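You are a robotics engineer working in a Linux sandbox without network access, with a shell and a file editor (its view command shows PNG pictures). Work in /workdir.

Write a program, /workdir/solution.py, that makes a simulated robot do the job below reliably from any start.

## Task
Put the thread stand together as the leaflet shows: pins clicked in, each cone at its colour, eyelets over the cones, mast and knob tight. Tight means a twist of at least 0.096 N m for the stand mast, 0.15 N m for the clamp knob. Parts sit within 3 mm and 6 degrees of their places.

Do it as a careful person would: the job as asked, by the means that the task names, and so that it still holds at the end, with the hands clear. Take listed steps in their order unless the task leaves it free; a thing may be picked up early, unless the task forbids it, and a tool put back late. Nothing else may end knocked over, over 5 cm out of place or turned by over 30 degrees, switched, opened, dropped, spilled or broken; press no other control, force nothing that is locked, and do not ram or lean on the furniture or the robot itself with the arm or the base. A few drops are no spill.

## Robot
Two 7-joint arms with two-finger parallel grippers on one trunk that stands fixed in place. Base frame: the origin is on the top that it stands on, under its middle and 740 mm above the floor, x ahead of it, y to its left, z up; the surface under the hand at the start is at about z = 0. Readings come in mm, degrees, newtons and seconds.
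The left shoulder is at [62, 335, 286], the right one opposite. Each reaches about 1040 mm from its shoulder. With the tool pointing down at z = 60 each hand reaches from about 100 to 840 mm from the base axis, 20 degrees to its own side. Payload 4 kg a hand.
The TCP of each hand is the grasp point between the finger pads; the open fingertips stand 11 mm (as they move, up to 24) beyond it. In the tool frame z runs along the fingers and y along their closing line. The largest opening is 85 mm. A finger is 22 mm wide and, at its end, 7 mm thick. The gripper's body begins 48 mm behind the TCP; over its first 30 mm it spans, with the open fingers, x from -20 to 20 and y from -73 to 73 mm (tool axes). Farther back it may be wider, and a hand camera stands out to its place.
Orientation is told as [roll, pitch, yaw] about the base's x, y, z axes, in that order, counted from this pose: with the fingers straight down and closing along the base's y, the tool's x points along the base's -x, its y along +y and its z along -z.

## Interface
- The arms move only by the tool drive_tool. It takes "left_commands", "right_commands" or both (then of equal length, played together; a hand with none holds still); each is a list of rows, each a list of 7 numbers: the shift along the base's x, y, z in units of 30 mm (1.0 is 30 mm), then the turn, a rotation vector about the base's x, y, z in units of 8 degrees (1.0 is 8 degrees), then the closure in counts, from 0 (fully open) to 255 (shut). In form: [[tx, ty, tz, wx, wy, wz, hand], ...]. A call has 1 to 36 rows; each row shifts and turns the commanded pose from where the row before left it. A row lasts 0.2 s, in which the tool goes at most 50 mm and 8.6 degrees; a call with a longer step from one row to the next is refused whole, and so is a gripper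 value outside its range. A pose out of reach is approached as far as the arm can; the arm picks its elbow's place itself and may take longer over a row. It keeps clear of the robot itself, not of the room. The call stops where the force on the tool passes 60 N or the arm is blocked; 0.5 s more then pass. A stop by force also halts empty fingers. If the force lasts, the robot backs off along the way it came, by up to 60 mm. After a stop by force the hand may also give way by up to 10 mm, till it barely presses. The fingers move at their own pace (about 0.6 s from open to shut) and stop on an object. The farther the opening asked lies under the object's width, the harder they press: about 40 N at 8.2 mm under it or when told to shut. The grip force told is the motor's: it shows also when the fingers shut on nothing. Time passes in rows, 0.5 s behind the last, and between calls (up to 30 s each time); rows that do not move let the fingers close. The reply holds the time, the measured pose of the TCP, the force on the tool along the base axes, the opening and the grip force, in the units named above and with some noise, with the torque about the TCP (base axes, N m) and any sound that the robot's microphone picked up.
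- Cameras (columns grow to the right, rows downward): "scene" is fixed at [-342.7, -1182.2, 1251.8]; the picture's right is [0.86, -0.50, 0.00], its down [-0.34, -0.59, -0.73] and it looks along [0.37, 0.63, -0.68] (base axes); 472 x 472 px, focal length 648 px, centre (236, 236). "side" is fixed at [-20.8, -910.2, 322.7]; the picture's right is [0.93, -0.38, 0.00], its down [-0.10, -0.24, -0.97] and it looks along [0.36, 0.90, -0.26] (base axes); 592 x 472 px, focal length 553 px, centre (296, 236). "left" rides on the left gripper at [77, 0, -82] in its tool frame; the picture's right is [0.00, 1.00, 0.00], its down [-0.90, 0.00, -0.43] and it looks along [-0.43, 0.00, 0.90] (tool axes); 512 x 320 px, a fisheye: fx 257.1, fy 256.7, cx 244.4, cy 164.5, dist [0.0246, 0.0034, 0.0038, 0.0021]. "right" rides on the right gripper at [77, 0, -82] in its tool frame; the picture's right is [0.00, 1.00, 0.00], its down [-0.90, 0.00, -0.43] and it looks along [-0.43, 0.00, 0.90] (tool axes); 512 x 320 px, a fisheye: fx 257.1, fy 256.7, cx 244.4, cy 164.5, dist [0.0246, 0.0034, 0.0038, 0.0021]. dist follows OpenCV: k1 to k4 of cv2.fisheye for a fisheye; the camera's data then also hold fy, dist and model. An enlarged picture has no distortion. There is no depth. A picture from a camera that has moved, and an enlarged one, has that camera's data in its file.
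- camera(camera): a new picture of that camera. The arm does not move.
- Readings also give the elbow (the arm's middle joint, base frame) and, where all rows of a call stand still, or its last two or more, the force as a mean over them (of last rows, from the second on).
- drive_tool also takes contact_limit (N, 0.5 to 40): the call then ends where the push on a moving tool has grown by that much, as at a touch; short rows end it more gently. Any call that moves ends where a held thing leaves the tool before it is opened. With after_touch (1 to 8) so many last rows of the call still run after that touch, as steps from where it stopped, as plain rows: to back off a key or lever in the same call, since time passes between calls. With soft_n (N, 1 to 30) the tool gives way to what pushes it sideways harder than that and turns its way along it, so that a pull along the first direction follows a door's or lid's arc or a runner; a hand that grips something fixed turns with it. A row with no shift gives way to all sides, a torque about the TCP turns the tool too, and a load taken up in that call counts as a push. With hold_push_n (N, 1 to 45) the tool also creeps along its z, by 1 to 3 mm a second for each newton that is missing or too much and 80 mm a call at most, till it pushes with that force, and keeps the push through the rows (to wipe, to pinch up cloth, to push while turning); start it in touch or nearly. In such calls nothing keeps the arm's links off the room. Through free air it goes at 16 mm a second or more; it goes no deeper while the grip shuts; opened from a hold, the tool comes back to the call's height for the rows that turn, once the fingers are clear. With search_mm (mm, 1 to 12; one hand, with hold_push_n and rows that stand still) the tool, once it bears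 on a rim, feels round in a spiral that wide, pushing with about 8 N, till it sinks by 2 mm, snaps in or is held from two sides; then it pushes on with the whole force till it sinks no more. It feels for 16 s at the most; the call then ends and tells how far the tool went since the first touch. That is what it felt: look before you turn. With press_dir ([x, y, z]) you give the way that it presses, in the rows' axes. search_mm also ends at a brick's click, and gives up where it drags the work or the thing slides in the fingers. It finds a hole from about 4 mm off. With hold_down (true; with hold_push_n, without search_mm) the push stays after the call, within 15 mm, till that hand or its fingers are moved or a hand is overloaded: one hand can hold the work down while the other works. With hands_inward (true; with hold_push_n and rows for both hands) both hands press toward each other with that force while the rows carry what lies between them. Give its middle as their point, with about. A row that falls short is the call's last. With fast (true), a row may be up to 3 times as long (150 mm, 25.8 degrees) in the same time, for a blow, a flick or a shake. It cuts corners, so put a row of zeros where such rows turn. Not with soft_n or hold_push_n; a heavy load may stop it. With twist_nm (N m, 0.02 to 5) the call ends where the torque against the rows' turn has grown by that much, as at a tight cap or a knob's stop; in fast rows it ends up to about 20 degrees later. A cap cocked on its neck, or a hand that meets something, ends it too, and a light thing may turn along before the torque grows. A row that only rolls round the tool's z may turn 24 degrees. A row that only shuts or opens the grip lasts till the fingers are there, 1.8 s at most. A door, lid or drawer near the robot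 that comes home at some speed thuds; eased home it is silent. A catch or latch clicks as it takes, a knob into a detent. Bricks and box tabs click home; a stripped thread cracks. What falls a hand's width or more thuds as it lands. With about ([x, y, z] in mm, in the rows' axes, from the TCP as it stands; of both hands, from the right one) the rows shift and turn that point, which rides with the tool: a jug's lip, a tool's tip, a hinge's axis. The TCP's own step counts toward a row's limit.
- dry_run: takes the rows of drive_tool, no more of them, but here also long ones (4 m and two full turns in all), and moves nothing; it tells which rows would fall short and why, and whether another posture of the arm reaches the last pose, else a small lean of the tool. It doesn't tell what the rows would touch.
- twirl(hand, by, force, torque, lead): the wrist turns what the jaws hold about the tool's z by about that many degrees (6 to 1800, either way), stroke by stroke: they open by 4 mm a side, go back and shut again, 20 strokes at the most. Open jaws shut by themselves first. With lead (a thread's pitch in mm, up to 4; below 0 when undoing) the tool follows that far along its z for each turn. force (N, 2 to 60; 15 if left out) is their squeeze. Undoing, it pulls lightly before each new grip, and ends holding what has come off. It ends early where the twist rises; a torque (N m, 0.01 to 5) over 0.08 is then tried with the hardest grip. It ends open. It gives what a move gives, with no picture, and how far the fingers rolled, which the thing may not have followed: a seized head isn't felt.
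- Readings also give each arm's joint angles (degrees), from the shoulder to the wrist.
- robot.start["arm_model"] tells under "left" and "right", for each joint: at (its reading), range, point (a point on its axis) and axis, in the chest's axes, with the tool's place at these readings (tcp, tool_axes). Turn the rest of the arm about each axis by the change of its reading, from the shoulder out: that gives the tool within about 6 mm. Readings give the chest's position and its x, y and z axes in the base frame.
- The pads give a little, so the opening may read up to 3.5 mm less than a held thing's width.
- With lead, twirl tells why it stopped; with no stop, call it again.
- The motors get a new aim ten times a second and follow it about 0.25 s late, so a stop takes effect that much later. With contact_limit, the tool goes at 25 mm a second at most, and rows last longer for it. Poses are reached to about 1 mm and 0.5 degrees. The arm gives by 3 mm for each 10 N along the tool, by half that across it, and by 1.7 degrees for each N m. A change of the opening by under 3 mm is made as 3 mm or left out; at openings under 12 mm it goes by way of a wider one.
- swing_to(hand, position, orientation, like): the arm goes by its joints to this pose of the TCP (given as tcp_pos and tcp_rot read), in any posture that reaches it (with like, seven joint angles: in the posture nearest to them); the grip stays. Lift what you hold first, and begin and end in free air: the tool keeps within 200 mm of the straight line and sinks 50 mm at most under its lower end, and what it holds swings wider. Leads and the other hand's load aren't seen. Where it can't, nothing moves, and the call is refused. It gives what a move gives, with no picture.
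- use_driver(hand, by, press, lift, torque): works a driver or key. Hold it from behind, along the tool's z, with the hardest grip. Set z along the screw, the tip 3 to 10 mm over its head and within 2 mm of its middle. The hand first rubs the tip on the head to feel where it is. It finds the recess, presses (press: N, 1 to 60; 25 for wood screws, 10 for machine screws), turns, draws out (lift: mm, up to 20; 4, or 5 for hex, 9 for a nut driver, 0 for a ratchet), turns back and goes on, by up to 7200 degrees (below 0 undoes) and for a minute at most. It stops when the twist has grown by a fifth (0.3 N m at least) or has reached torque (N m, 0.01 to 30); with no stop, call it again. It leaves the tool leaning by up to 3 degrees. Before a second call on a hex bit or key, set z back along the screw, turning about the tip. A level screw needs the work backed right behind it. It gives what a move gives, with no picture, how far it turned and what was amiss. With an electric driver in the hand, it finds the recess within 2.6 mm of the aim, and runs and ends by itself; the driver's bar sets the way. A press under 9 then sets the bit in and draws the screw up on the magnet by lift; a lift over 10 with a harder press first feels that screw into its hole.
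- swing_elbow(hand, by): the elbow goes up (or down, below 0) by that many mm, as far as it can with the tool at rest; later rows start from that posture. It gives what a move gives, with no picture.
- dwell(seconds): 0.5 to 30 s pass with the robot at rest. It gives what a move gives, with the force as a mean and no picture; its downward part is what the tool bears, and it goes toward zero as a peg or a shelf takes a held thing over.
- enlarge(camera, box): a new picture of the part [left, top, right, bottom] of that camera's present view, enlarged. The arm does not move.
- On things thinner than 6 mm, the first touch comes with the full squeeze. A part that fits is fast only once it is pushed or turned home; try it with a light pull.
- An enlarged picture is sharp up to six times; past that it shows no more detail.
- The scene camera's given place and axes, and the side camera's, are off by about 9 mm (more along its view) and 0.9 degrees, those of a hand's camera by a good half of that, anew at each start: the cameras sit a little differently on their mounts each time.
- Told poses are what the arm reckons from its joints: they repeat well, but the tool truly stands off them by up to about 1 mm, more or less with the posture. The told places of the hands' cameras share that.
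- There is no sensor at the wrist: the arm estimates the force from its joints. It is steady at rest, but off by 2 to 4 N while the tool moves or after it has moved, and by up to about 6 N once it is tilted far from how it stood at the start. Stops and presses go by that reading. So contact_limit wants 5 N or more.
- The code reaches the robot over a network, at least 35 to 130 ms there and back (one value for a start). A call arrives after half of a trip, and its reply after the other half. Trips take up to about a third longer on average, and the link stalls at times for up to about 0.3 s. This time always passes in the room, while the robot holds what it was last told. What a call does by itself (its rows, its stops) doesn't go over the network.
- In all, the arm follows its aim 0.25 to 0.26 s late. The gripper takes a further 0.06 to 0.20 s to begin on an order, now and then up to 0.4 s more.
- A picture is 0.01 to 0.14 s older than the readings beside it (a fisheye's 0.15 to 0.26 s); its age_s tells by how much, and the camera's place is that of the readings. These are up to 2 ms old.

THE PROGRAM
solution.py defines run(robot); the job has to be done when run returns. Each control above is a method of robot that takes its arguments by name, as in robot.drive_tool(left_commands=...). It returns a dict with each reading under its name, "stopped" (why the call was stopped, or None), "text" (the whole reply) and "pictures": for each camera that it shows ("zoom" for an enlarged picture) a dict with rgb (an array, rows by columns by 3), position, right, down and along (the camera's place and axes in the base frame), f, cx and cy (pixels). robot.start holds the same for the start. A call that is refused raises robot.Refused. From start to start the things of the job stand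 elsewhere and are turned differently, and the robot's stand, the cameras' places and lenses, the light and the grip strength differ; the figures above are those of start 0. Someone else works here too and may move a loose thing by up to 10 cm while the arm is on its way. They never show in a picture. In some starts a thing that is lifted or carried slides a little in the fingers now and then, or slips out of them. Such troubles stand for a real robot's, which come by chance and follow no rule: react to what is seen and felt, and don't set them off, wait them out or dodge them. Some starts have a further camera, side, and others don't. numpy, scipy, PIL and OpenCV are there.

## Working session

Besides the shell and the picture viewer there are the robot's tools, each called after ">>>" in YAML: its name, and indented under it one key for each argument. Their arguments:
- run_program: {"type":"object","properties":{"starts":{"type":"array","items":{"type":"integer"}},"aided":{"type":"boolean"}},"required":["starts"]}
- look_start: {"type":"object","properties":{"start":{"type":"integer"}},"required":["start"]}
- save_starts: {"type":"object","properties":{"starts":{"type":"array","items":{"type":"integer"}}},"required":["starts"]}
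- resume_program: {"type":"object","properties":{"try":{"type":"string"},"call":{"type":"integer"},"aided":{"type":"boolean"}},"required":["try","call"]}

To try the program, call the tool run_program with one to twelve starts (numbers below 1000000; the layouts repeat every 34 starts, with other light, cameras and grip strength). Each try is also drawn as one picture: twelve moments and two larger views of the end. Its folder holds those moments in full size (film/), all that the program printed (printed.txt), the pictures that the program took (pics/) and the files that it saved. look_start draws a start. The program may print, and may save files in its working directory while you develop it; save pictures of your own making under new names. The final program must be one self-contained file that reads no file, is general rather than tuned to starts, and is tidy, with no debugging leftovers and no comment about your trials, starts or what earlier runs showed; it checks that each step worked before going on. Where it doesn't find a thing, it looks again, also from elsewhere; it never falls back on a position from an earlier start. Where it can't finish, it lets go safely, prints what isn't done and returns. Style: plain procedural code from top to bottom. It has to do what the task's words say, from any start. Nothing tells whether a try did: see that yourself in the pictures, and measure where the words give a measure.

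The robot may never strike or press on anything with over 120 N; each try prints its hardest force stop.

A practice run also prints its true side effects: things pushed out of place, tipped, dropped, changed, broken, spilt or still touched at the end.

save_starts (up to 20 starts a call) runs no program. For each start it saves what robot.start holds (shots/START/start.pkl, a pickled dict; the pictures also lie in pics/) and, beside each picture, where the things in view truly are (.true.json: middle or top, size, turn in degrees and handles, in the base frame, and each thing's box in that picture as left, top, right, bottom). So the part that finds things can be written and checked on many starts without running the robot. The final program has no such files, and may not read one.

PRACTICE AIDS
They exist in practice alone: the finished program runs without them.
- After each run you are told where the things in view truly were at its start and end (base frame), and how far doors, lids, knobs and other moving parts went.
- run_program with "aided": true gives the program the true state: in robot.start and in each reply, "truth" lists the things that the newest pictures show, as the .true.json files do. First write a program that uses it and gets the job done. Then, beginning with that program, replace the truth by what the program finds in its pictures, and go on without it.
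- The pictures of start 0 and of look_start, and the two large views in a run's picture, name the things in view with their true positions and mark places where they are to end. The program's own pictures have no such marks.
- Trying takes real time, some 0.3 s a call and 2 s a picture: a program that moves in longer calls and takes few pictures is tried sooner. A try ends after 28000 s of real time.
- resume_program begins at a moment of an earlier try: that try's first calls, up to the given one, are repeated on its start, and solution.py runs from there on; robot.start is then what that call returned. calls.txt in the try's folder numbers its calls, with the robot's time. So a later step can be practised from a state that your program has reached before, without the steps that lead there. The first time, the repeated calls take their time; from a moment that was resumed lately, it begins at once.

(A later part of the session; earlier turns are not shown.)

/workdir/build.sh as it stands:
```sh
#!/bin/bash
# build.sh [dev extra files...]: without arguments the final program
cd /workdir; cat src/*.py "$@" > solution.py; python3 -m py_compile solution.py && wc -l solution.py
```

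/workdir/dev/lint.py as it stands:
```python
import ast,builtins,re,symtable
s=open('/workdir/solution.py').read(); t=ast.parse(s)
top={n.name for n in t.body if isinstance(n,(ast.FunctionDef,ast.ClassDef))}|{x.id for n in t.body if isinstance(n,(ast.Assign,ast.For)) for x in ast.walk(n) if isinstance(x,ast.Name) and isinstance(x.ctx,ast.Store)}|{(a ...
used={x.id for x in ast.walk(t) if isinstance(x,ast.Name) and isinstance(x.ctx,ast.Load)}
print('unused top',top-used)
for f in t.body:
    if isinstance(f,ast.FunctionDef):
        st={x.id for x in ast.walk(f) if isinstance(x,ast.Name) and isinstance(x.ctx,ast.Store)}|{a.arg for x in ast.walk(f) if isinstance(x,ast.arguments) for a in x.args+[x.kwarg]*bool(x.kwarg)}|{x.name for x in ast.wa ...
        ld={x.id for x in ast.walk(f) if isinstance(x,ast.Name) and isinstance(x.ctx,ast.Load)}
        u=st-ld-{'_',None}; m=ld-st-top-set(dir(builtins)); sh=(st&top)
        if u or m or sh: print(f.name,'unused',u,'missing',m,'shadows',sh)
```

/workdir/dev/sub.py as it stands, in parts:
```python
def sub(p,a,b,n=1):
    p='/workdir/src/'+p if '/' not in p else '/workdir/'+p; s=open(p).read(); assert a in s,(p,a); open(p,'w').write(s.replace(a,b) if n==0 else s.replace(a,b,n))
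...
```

```bash
cd /workdir && ./build.sh && python3 dev/lint.py; wc -l solution.py; awk 'length>130' solution.py | wc -l
```

```text
2117 solution.py
unused top {'run'}
upright unused set() missing set() shadows {'x', 'y'}
base_edges unused set() missing set() shadows {'x', 'y'}
bar_edges unused set() missing set() shadows {'x'}
thread_cone unused set() missing set() shadows {'colour'}
materials unused set() missing set() shadows {'colour'}
table_view unused set() missing set() shadows {'x', 'y'}
match unused set() missing set() shadows {'x', 'y'}
stance unused set() missing set() shadows {'x', 'y'}
from_polar unused set() missing set() shadows {'x', 'y'}
mark_colours unused set() missing set() shadows {'x', 'colour'}
survey unused set() missing set() shadows {'x'}
steps unused set() missing set() shadows {'x', 'colour'}
new_job unused set() missing set() shadows {'colour'}
2117 solution.py
1
```

>>> save_starts:
  starts: [5]

```text
shots/5: start.pkl, pics/000_scene.true.json, pics/000_right.true.json, pics/000_left.true.json, pics/000_side.true.json
```

```bash
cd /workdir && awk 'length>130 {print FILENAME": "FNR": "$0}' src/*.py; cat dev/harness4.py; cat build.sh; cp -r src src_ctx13
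```

```text
src/68_plan.py: 50:         depth = min(grip["depth"], point[2] - floor - 1.5) if standing else min(22.0, point[2] - floor - 0.5 - 1.5 * (grip["width"] > 40.0))


import sys,pickle,time,traceback
A=np.array; np.set_printoptions(suppress=True,precision=1,linewidth=200)
_run=run; J={}; N=[0]; CALLS=[0]; MISH=[]; _print=print
def print(*a):
    s=' '.join(str(x) for x in a); MISH.append(s); log('PRINT',s)
def log(*a): _print(f"[{CALLS[0]} {J['job']['now']['t'] if J else 0:.0f}]",*a,file=LOG)
def st(job,h):
    r=job['now']; return f"{h[0]} {A(r[h+'_tcp_pos'])} {A(r[h+'_tcp_rot'])} F{A(r[h+'_force'])} op {r[h+'_opening']}/{r[h+'_gripper_force']} q{[int(x) for x in r[h+'_joint angles']]}"
_call=call
def call(job,control,**k):
    J['job']=job; r=_call(job,control,**k); CALLS[0]+=1
    extra=[l for l in r['text'].split('\n') if l.startswith(('heard','stopped','the ','fingers','strokes')) or 'reach' in l or 'short' in l]
    h=k.get('hand') or ('left' if 'left_commands' in k else 'right')
    if control not in('camera','enlarge') and (extra or 'contact_limit' in k or control!='drive_tool'): log('  ',control[:5],st(job,h),[e[:135] for e in extra])
    if r.get('truth'): J['truth']=r['truth']
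    return r
def dump(job,pic,shape,pose,tag,screens=()):
    cam=camera_of(pic,job['mount'][pic['hand']]); e=visible_edges(pic,cam,shape,pose,screens); im=pic['rgb'].copy()
    for u,v in project(cam,out_of(pose,e[:,:3])): cv2.circle(im,(int(round(u*8)),int(round(v*8))),7,(0,255,0),-1,cv2.LINE_AA,3)
    cv2.imwrite(f'o{CALLS[0]:03d}_{tag}.jpg',im[...,::-1],[1,80])
def kind_of(shape): return next((k for k,s in SHAPES.items() if s is shape),'ring').split()[-1]
def slim(p): return {k:v for k,v in p.items() if k!='slopes'}
def tilt(p): return math.degrees(math.acos(np.clip(p[1][2,2],-1,1)))
_fit=fit_on_table
def fit_on_table(job,pictures,shape,pose,width,screens=()):
    p2,s=_fit(job,pictures,shape,pose,width,screens)
    if len(pictures)==1 and not J.get('quiet'):
        log('fit',kind_of(shape),p2[0],f'{heading(p2[1][:,0]):.1f} d',p2[0]-pose[0],f'share {s:.2f}'); dump(job,pictures[0],shape,p2,kind_of(shape),screens)
    return p2,s
_free=fit_freely
def fit_freely(job,pictures,shape,pose,width,screens=()):
    q=J.get('quiet'); J['quiet']=True; p2,s=_free(job,pictures,shape,pose,width,screens); J['quiet']=q
    if not q:
        log('free',kind_of(shape),p2[0],f'{heading(p2[1][:,0]):.1f} tilt {tilt(p2):.1f} d',p2[0]-pose[0],f'share {s:.2f}'); dump(job,pictures[0],shape,p2,'free',screens)
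        pickle.dump(dict(P=[slim(p) for p in pictures],mount=job['mount'],kind=next(k for k,v in SHAPES.items() if v is shape),pose=pose,screens=screens),open(f'free{CALLS[0]:03d}.pkl','wb'))
    return p2,s
_spot=spot
def spot(job,view,kind,taken,fallen=False):
    J['quiet']=True; t0=time.process_time(); p,s=_spot(job,view,kind,taken,fallen); J['quiet']=False
    log('SPOTF' if fallen else 'spot',kind,None if p is None else (p[0],round(heading(p[1][:,0])),round(tilt(p))),f'{s:.2f} cpu {time.process_time()-t0:.0f}')
    if fallen and p is not None and len(view['pictures'])<4: dump(job,view['pictures'][0],SHAPES[kind],p,'spot')
    return p,s
_view=table_view
def table_view(job,pictures,low,high,known=None):
    pickle.dump(dict(P=[slim(p) for p in pictures],mount=job['mount'],low=low,high=high,known=None,things=job['things'],shoulder=job['shoulder'],edges=job['edges']),open(f'view{CALLS[0]:03d}.pkl','wb')); return _view(job,pictures,low,high,known)
_mount=fit_mount
def fit_mount(job,hand,pictures,base):
    J['quiet']=True; r=_mount(job,hand,pictures,base); J['quiet']=False; log('mount',hand,len(pictures),job['mount'][hand],r[0][0],f'{r[1]:.2f}'); return r
TN={'pad':'felt pad','insert':'cone insert','bar':'guide bar','cone':'thread cone','pin':'spool pin','mast':'mast','knob':'knob'}
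_held=fit_held
def fit_held(job,pic,kind,grip,swing):
    g,s=_held(job,pic,kind,grip,swing); P=joined(pic['tool'],g); dump(job,pic,SHAPES[kind],P,'held')
    pickle.dump(dict(pic=slim(pic),mount=job['mount'],kind=kind,grip=grip),open(f'held{CALLS[0]:03d}.pkl','wb'))
    c=out_of(P,A([0,-25.75,5]) if kind=='bar' else A([0,0,SHAPES[kind]['blocks'][0,5]/2])); tr=''
    T=[t for t in J.get('truth',[]) if TN[kind.split()[-1]] in t['name']]
    if T:
        t=min(T,key=lambda t:np.linalg.norm(t['centre']-c)); tr=f"true off {(t['centre']-c)@pic['tool'][1]} tilt {t['tilt']}"
    log('held',kind,g[0],'d',g[0]-grip[0],f'tilt {tilt(P):.1f} share {s:.2f}',tr); return g,s
def stilt(tool,g): return math.degrees(math.asin((tool[1]@g[1])[:,2]@unit(np.cross(tool[1][:,1],UP))))
_hpad=fit_held_pad
def fit_held_pad(job,pic,grip):
    g,s=_hpad(job,pic,grip); P=joined(pic['tool'],g); dump(job,pic,SHAPES['pad'],(P[0],P[1]*[1,(pic['opening']+.3)/58,1]),'held')
    pickle.dump(dict(pic=slim(pic),mount=job['mount'],kind='pad',grip=grip),open(f'held{CALLS[0]:03d}.pkl','wb'))
    c=out_of(P,4.5*UP); tr=''; T=[t for t in J.get('truth',[]) if 'felt' in t['name']]; J['share']=s
    if T:
        t=min(T,key=lambda t:np.linalg.norm(t['centre']-c)); tr=f"true off {(t['centre']-c)@pic['tool'][1]} tilt {t['tilt']}"
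    log('held pad',g[0],'d',g[0]-grip[0],f"tilt {stilt(pic['tool'],g):.1f} share {s:.2f} op {pic['opening']}",tr); return g,s
_pick=pick
def pick(job,hand,thing,poses):
    log('PICK',thing['kind'],hand,thing['pose'][0],'yaw,pitch',A(tool_angles(poses[0][1])[:2])); _pick(job,hand,thing,poses); log('  picked',st(job,hand))
_plan=plan
def plan(job,thing,seat,limit=np.inf):
    t0=time.process_time(); r=_plan(job,thing,seat,limit)
    if limit>0: log('plan',thing['kind'],'table' if seat is None else 'seat',f'{r[0]:.1f}',r[1],f'cpu {time.process_time()-t0:.0f}')
    return r
_bring=bring_over
def bring_over(job,hand,thing,seat):
    r=_bring(job,hand,thing,seat); log('  over',r[0]); return r
_put=put_down
def put_down(job,hand):
    log('PUT DOWN',hand); _put(job,hand)
_again=find_again
def find_again(job,thing):
    log('FIND AGAIN',thing['kind']); _again(job,thing); log('  found',thing['kind'],thing['on'],thing['pose'][0],round(tilt(thing['pose'])))
_bar=measure_bar
def measure_bar(job,hand,bar):
    a=_bar(job,hand,bar); T={t['name']:t for t in J.get('truth',[])}
    log('BAR askew',round(a,2),[(n,t.get('turn'),t.get('tilt')) for n,t in T.items() if 'guide' in n or 'base' in n]); return a
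_attempt=attempt
def attempt(job,name,action,arguments,tries=8):
    log('=====',name); pickle.dump(dict({k:v for k,v in job.items() if k!='robot'},now={k:v for k,v in job['now'].items() if k not in('pictures','truth')},step=name),open(f'job{CALLS[0]:03d}.pkl','wb')); return _attempt(job,name,action,arguments,tries)
def run(robot):
    global LOG
    LOG=open('log.txt','w',buffering=1); t0=time.time()
    try: (dev_run if 'dev_run' in globals() else _run)(robot)
    except Exception: log(traceback.format_exc()); MISH.append(traceback.format_exc()[-300:])
    _print('; '.join(MISH)[:500],f'real {time.time()-t0:.0f}')
_tp=thread_pad
def thread_pad(job,hand,pad,entry):
    m=pad.get('misses',0); y=pad['pose'][0][1]
    try: _tp(job,hand,pad,entry); log('PADTRY',hand,m,f"y {y:.1f} ok share {J['share']:.2f}",st(job,hand)[:60])
    except Mishap as e: log('PADTRY',hand,m,f'y {y:.1f} MISS',e); raise
_ease=ease_grip
def ease_grip(job,hand):
    c=CALLS[0]; r=_ease(job,hand); log('  ease',CALLS[0]-c,job['now'][hand+'_opening'],job['now'][hand+'_gripper_force']); return r
_shove=shove
def shove(job,thing):
    log('SHOVE',thing['kind'],thing['pose'][0]); _shove(job,thing); log('  SHOVED',thing['pose'][0])
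_way=make_way
def make_way(job,thing):
    log('MAKE WAY',thing['kind'],thing['pose'][0]); _way(job,thing)
#!/bin/bash
# build.sh [dev extra files...]: without arguments the final program
cd /workdir; cat src/*.py "$@" > solution.py; python3 -m py_compile solution.py && wc -l solution.py
```

```bash
cd /workdir && python3 - <<'E'
import sys; sys.path.insert(0,'dev')
from sub import sub
sub('68_plan.py','''        depth = min(grip["depth"], point[2] - floor - 1.5) if standing else min(22.0, point[2] - floor - 0.5 - 1.5 * (grip["width"] > 40.0))''','''        if standing:
            depth = min(grip["depth"], point[2] - floor - 1.5)
        else:
            depth = min(22.0, point[2] - floor - 0.5 - 1.5 * (grip["width"] > 40.0))''')
E
./build.sh dev/harness4.py; cat src/00_head.py src/10_motion.py src/55_moves.py
```

```text
2233 solution.py
"""Put the thread stand together as its leaflet shows.

Both hand cameras survey the table and are calibrated on the stand's base. Then the leaflet's steps are done in their
order: pins, felt pads, inserts, cones, mast, guide bar, knob. Each part is measured before it is taken and again in the
hand, and each step is checked. A part that was moved or dropped is sought anew and, if need be, stood up again.

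Lengths are in mm and angles in degrees. A pose is a pair of a place and a matrix of axes. All that is known is kept in
the dictionary `job`; a thing in it has a kind, a pose, and what it is on (the table, the rack, the stand, a hand, or
None while it is lost)."""

import contextlib
import itertools
import math

import cv2
import numpy as np
from scipy.optimize import least_squares
from scipy.spatial import cKDTree
from scipy.spatial.transform import Rotation

# The robot
HANDS = ("left", "right")
DOWN = np.diag([-1.0, 1.0, -1.0])
UP = np.array([0.0, 0.0, 1.0])
UPPER_ARM, FOREARM, WRIST = 421.0, 314.0, 309.5
TABLE_REACH = ((-200.0, -720.0), (940.0, 720.0))
REST = 4
SLACK_GRIP = 0.6

# The stand and the rack, each in its own frame
SEATS = (-120.0, -40.0, 40.0, 120.0)
COLOURS = ("red", "green", "yellow", "blue")
BASE_TOP, PIN_TOP = 20.0, 105.0
RACK_PINS, RACK_MAST = (0.0, 45.0, 90.0, 135.0), 195.0
RACK_WOOD, BASE_BLOCK = {"profile": [(20, 0), (20, 32)]}, {"box": ([-163, -44, 0], [163, 72, 19])}
RODS = ("pin", "mast")
SCREWS = {"mast": {"thread": 4.6, "lead": 1.25, "torque": 0.15}, "knob": {"thread": 5.3, "lead": 1.0, "torque": 0.23}}

# Seeing
CELL = 4.0
FOUND = 0.4
ON_TABLE, TURNING_ON_TABLE = np.eye(6)[[0, 1]], np.eye(6)[[0, 1, 5]]

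# Handling. A part is pinched at a height (contact, or one of lying) and a distance aside of its axis, with the
# fingertips some depth below. It goes onto a ring of some radius at the height entry, and is in after the dip.
HOVER, LIFT = 3.5, 95.0
FORK = 12.8
PAD_OPENING = 53.0
PAD_AIMS = [(0.0, 0.0, 0.0), (0.0, 0.0, 0.0), (0.0, 0.8, 0.0), (0.0, -0.8, 0.0), (0.8, 0.0, 0.0), (-0.8, 0.0, 0.0)]
GRIP_FIELDS = ("contact", "depth", "aside", "lying", "width", "open", "lean", "entry", "ring", "dip")
GRIPS = {
    "pin": (82.0, 18.5, 0.0, (16.0, 30.0, 44.0, 56.0, 70.0, 84.0), 8.0, 28.0, 15.0, BASE_TOP, 4.5, 8.0),
    "pad": (6.5, 5.0, 0.0, (4.5,), 43.0, 74.0, 40.0, PIN_TOP, 3.0, 6.5),
    "insert": (12.0, 6.0, 0.0, (10.0,), 34.0, 54.0, 40.0, PIN_TOP, 3.0, 8.0),
    "cone": (58.0, 6.0, 0.0, (42.0, 56.0), 46.8, 68.0, 40.0, PIN_TOP, None, 8.0),
    "mast": (180.0, 22.4, 0.0, (70.0, 110.0, 145.0, 180.0), 16.0, 36.0, 0.0, 34.0, 3.0, 7.0),
    "bar": (6.0, 4.5, -24.3, (5.0,), 14.0, 36.0, 30.0, 242.0, 2.1, 8.0),
    "knob": (10.0, 6.5, 0.0, (8.0,), 25.6, 48.0, 0.0, 242.0, 2.1, 5.0),
}


# Poses and calls to the robot

class Mishap(Exception):
    """A step did not go as planned."""


def unit(v):
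    return v / np.linalg.norm(v, axis=-1, keepdims=True)


def wrap(angle):
    return (angle + 180.0) % 360.0 - 180.0


def heading(v):
    return math.degrees(math.atan2(v[1], v[0]))


def turn(vector):
    """Rotation matrix of a rotation vector given in degrees."""
    return cv2.Rodrigues(np.radians(np.asarray(vector, float)))[0]


def upright(x, y, z=0.0, yaw=0.0):
    """A pose: a place and the axes there."""
    return np.array([x, y, z], float), turn([0, 0, yaw])


def into(pose, points):
    return (points - pose[0]) @ pose[1]


def out_of(pose, points):
    return points @ pose[1].T + pose[0]


def joined(outer, inner):
    return out_of(outer, inner[0]), outer[1] @ inner[1]


def relative(outer, pose):
    return into(outer, pose[0]), outer[1].T @ pose[1]


def shifted(pose, shift):
    return pose[0] + shift, pose[1]


def tool_axes(yaw, pitch=0.0, roll=0.0):
    return turn([0, 0, yaw]) @ turn([0, pitch, 0]) @ turn([roll, 0, 0]) @ DOWN


def tool_angles(axes):
    """Yaw, pitch and roll of the tool's axes."""
    axes = axes @ DOWN
    return heading(axes[:, 0]), -math.degrees(math.asin(np.clip(axes[2, 0], -1, 1))), heading(axes[2, :0:-1])


def call(job, control, **arguments):
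    try:
        reply = getattr(job["robot"], control)(**arguments)
    except job["robot"].Refused as refusal:
        raise Mishap(f"{control} was refused: {refusal}") from refusal
    if "left_tcp_pos" in reply:
        job["now"] = reply
    job["heard"] += " ".join(text for text in reply["text"].splitlines() if text.startswith("heard"))
    return reply


def tool_pose(job, hand):
    roll, pitch, yaw = job["now"][hand + "_tcp_rot"]
    return np.array(job["now"][hand + "_tcp_pos"], float), tool_axes(yaw, pitch, roll)


def aimed_pose(job, hand):
    """Where the next rows start from: the last pose asked for, or after a stop the measured one."""
    return job["aim"][hand] or tool_pose(job, hand)


def rows_for(job, hand, poses, step=40.0):
    """Rows that lead the tool through the poses in straight pieces."""
    rows = []
    for (place, axes), (next_place, next_axes) in zip([aimed_pose(job, hand), *poses], poses):
        shift = next_place - place
        twist = Rotation.from_matrix(next_axes @ axes.T).as_rotvec(degrees=True)
        count = max(1, math.ceil(max(np.linalg.norm(shift) / step, np.linalg.norm(twist) / 8.0)))
        rows += [[*(shift / 30.0 / count).tolist(), *(twist / 8.0 / count).tolist(), job["closure"][hand]]] * count
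    return rows


def drive(job, hand, poses, still=0, step=40.0, **options):
    """Lead the tool through the poses, then stand for some rows."""
    rows = rows_for(job, hand, poses, step) + [[0.0] * 6 + [job["closure"][hand]]] * still
    goal = poses[-1] if poses else aimed_pose(job, hand)
    for first in range(0, len(rows), 36):
        reply = call(job, "drive_tool", **{hand + "_commands": rows[first:first + 36]}, **options)
        if reply["stopped"] or "out of reach" in reply["text"]:
            break
    job["aim"][hand] = None if reply["stopped"] or "out of reach" in reply["text"] else goal
    return reply


def within_reach(job, hand, poses):
    """Whether the robot itself expects to get through the poses."""
    rows = np.array(rows_for(job, hand, poses))
    rows = [[*part[:, :6].sum(axis=0).tolist(), job["closure"][hand]] for part in np.array_split(rows, min(len(rows), 36))]
    return f"{hand} hand would fall short" not in call(job, "dry_run", **{hand + "_commands": rows})


def closure_for(opening):
    return float(np.interp(opening, [0.0, 7.9, 18.0, 25.2, 85.2], [255.0, 230.0, 200.0, 180.0, 0.0]))


def set_opening(job, hand, opening):
    job["closure"][hand] = closure_for(opening)
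    return drive(job, hand, [], still=4)


# Moving

def check_hold(job, hand, reply):
    """Notice when what the hand held has gone. A pad is held so lightly that only a picture tells."""
    thing = held_by(job, hand)
    if thing is None:
        return
    pose = pose_of(job, thing)
    if "left the tool" in (reply["stopped"] or ""):
        reply = drive(job, hand, [], still=REST)
    slack = reply[hand + "_opening"] < 3.0 or reply[hand + "_gripper_force"] < SLACK_GRIP
    if slack and (thing["kind"] != "pad" or measure_grip(job, hand) < 0.55):
        thing.update(pose=pose, on=None)
        set_opening(job, hand, grip_of(thing)["open"] - 4.0)
        raise Mishap(f"the {thing['kind']} slipped out of the {hand} hand")


def lead(job, hand, poses, **options):
    """Drive and check that it went through. Tells whether it ended early at a touch, where one was allowed."""
    for _ in range(4):
        reply = drive(job, hand, poses, **options)
        check_hold(job, hand, reply)
        if "left the tool" not in (reply["stopped"] or ""):
            break
        poses = poses[np.argmin([np.linalg.norm(pose[0] - tool_pose(job, hand)[0]) for pose in poses]):]
    if "contact_limit" in options:
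        return bool(reply["stopped"])
    miss = relative(poses[-1], tool_pose(job, hand))
    if reply["stopped"] or max(np.linalg.norm(miss[0]), 100.0 * np.linalg.norm(miss[1] - np.eye(3))) > 6.0:
        job["shunned"][hand].append(poses[-1])
        raise Mishap(f"the {hand} hand did not get there: {reply['stopped'] or 'it fell short'}")
    return False


def nudge(job, hand, shift, **options):
    return lead(job, hand, [shifted(aimed_pose(job, hand), shift)], **options)


def back_off(job, hand, points):
    """Go a stretch back along the way that the hand came, as far as that is still clear."""
    here, opening, load = tool_pose(job, hand), job["now"][hand + "_opening"], held_by(job, hand)
    trail, least, poses = job["trail"][hand], min(15.0, clearance(job, here, opening, points, load)), []
    while trail and len(poses) < 6 and clearance(job, trail[-1], opening, points, load) >= least:
        poses.append(trail.pop())
    if poses and math.dist(poses[0][0], here[0]) < 130.0:
        lead(job, hand, poses, step=20.0)


def travel(job, hand, goal):
    """Go to a pose by a clear way, straight up first from a tight spot, and come to rest."""
    job["aim"][hand] = None
    start, points = tool_pose(job, hand), obstacles(job, arm=other(hand))
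    opening, load = job["now"][hand + "_opening"], held_by(job, hand)
    risen = [shifted(start, rise * UP) for rise in np.arange(0.0, 161.0, 20.0)]
    roomiest = max([start] + [pose for pose in risen if posture(job, hand, pose)[2] > -10.0],
                   key=lambda pose: min(12.0, clearance(job, pose, opening, points, load)))
    if roomiest is not start and within_reach(job, hand, [roomiest]):
        lead(job, hand, [roomiest], step=10.0)
    poses = next((poses for poses in itertools.islice(routes(job, hand, goal), 8) if within_reach(job, hand, poses)), None)
    if poses is None:
        job["shunned"][hand].append(goal)
        back_off(job, hand, points)
        raise Mishap(f"the {hand} hand has no clear way")
    job["trail"][hand] = []
    lead(job, hand, poses, still=REST)
    job["trail"][hand] = [start] + poses


def settle(job, hand, pose, point=np.zeros(3), tolerance=0.5):
    """Bring a point of the tool, which is near the pose, exactly to where the pose puts it.

    The joints move in small steps, so the tool leans a trifle this way and that till it comes to rest there."""
    target = out_of(pose, point)
    for count in range(20):
        miss = out_of(tool_pose(job, hand), point) - target
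        if np.linalg.norm(miss[:2]) < tolerance + 0.025 * count and abs(miss[2]) < 0.7:
            return
        axes = turn(0.3 * turn([0, 0, 137.5 * count])[:, 0]) @ pose[1]
        job["aim"][hand] = shifted(aimed_pose(job, hand), miss / (count + 2.0))
        lead(job, hand, [(target - axes @ point, axes)], still=2)


def ease_arm(job, hand):
    """Bring an elbow that has wandered aside back on top, high above the table."""
    if abs(job["now"][hand + "_joint angles"][2]) > 28.0 and not held_by(job, hand):
        bearing = np.clip(polar(job, hand, aimed_pose(job, hand))[0], -20.0, 20.0)
        pose = from_polar(job, hand, bearing, 340.0, 740.0)
        make_room(job, hand, [pose])
        travel(job, hand, pose)
        joints, angles = posture(job, hand, pose)[0] * job["mirror"][hand], tool_angles(pose[1])[::-1]
        call(job, "swing_to", hand=hand, position=pose[0].tolist(), orientation=list(angles), like=joints.tolist())
        job["aim"][hand] = None


def make_room(job, hand, poses):
    """Park the other hand where it is well clear of this arm at these poses."""
    idle, here = other(hand), tool_pose(job, other(hand))
    busy = cKDTree(np.vstack([arm_points(job, hand, pose, posture(job, hand, pose)[1]) for pose in poses]))
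    outward = np.sign(job["shoulder"][idle][1])
    parks = [from_polar(job, idle, outward * bearing, 290.0, 780.0) for bearing in (10.0, 35.0, 60.0, 85.0, 0.0, -8.0)]
    parks = [pose for pose in parks if clearance(job, pose, 85.0, obstacles(job, arm=hand)) > 25.0]
    arms = [arm_points(job, idle, pose, posture(job, idle, pose)[1]) for pose in parks]
    *crowding, now = (np.exp(-busy.query(points)[0] / 40.0).sum()
                      for points in arms + [arm_points(job, idle, here, np.array(job["now"][idle + "_elbow"]))])
    if parks and (here[0][2] < 400.0 or outward * polar(job, idle, here)[0] < -10.0 or now > 1.1 * min(crowding) + 0.6):
        travel(job, idle, next(pose for pose, crowd in zip(parks, crowding) if crowd < 1.05 * min(crowding) + 0.3))
```

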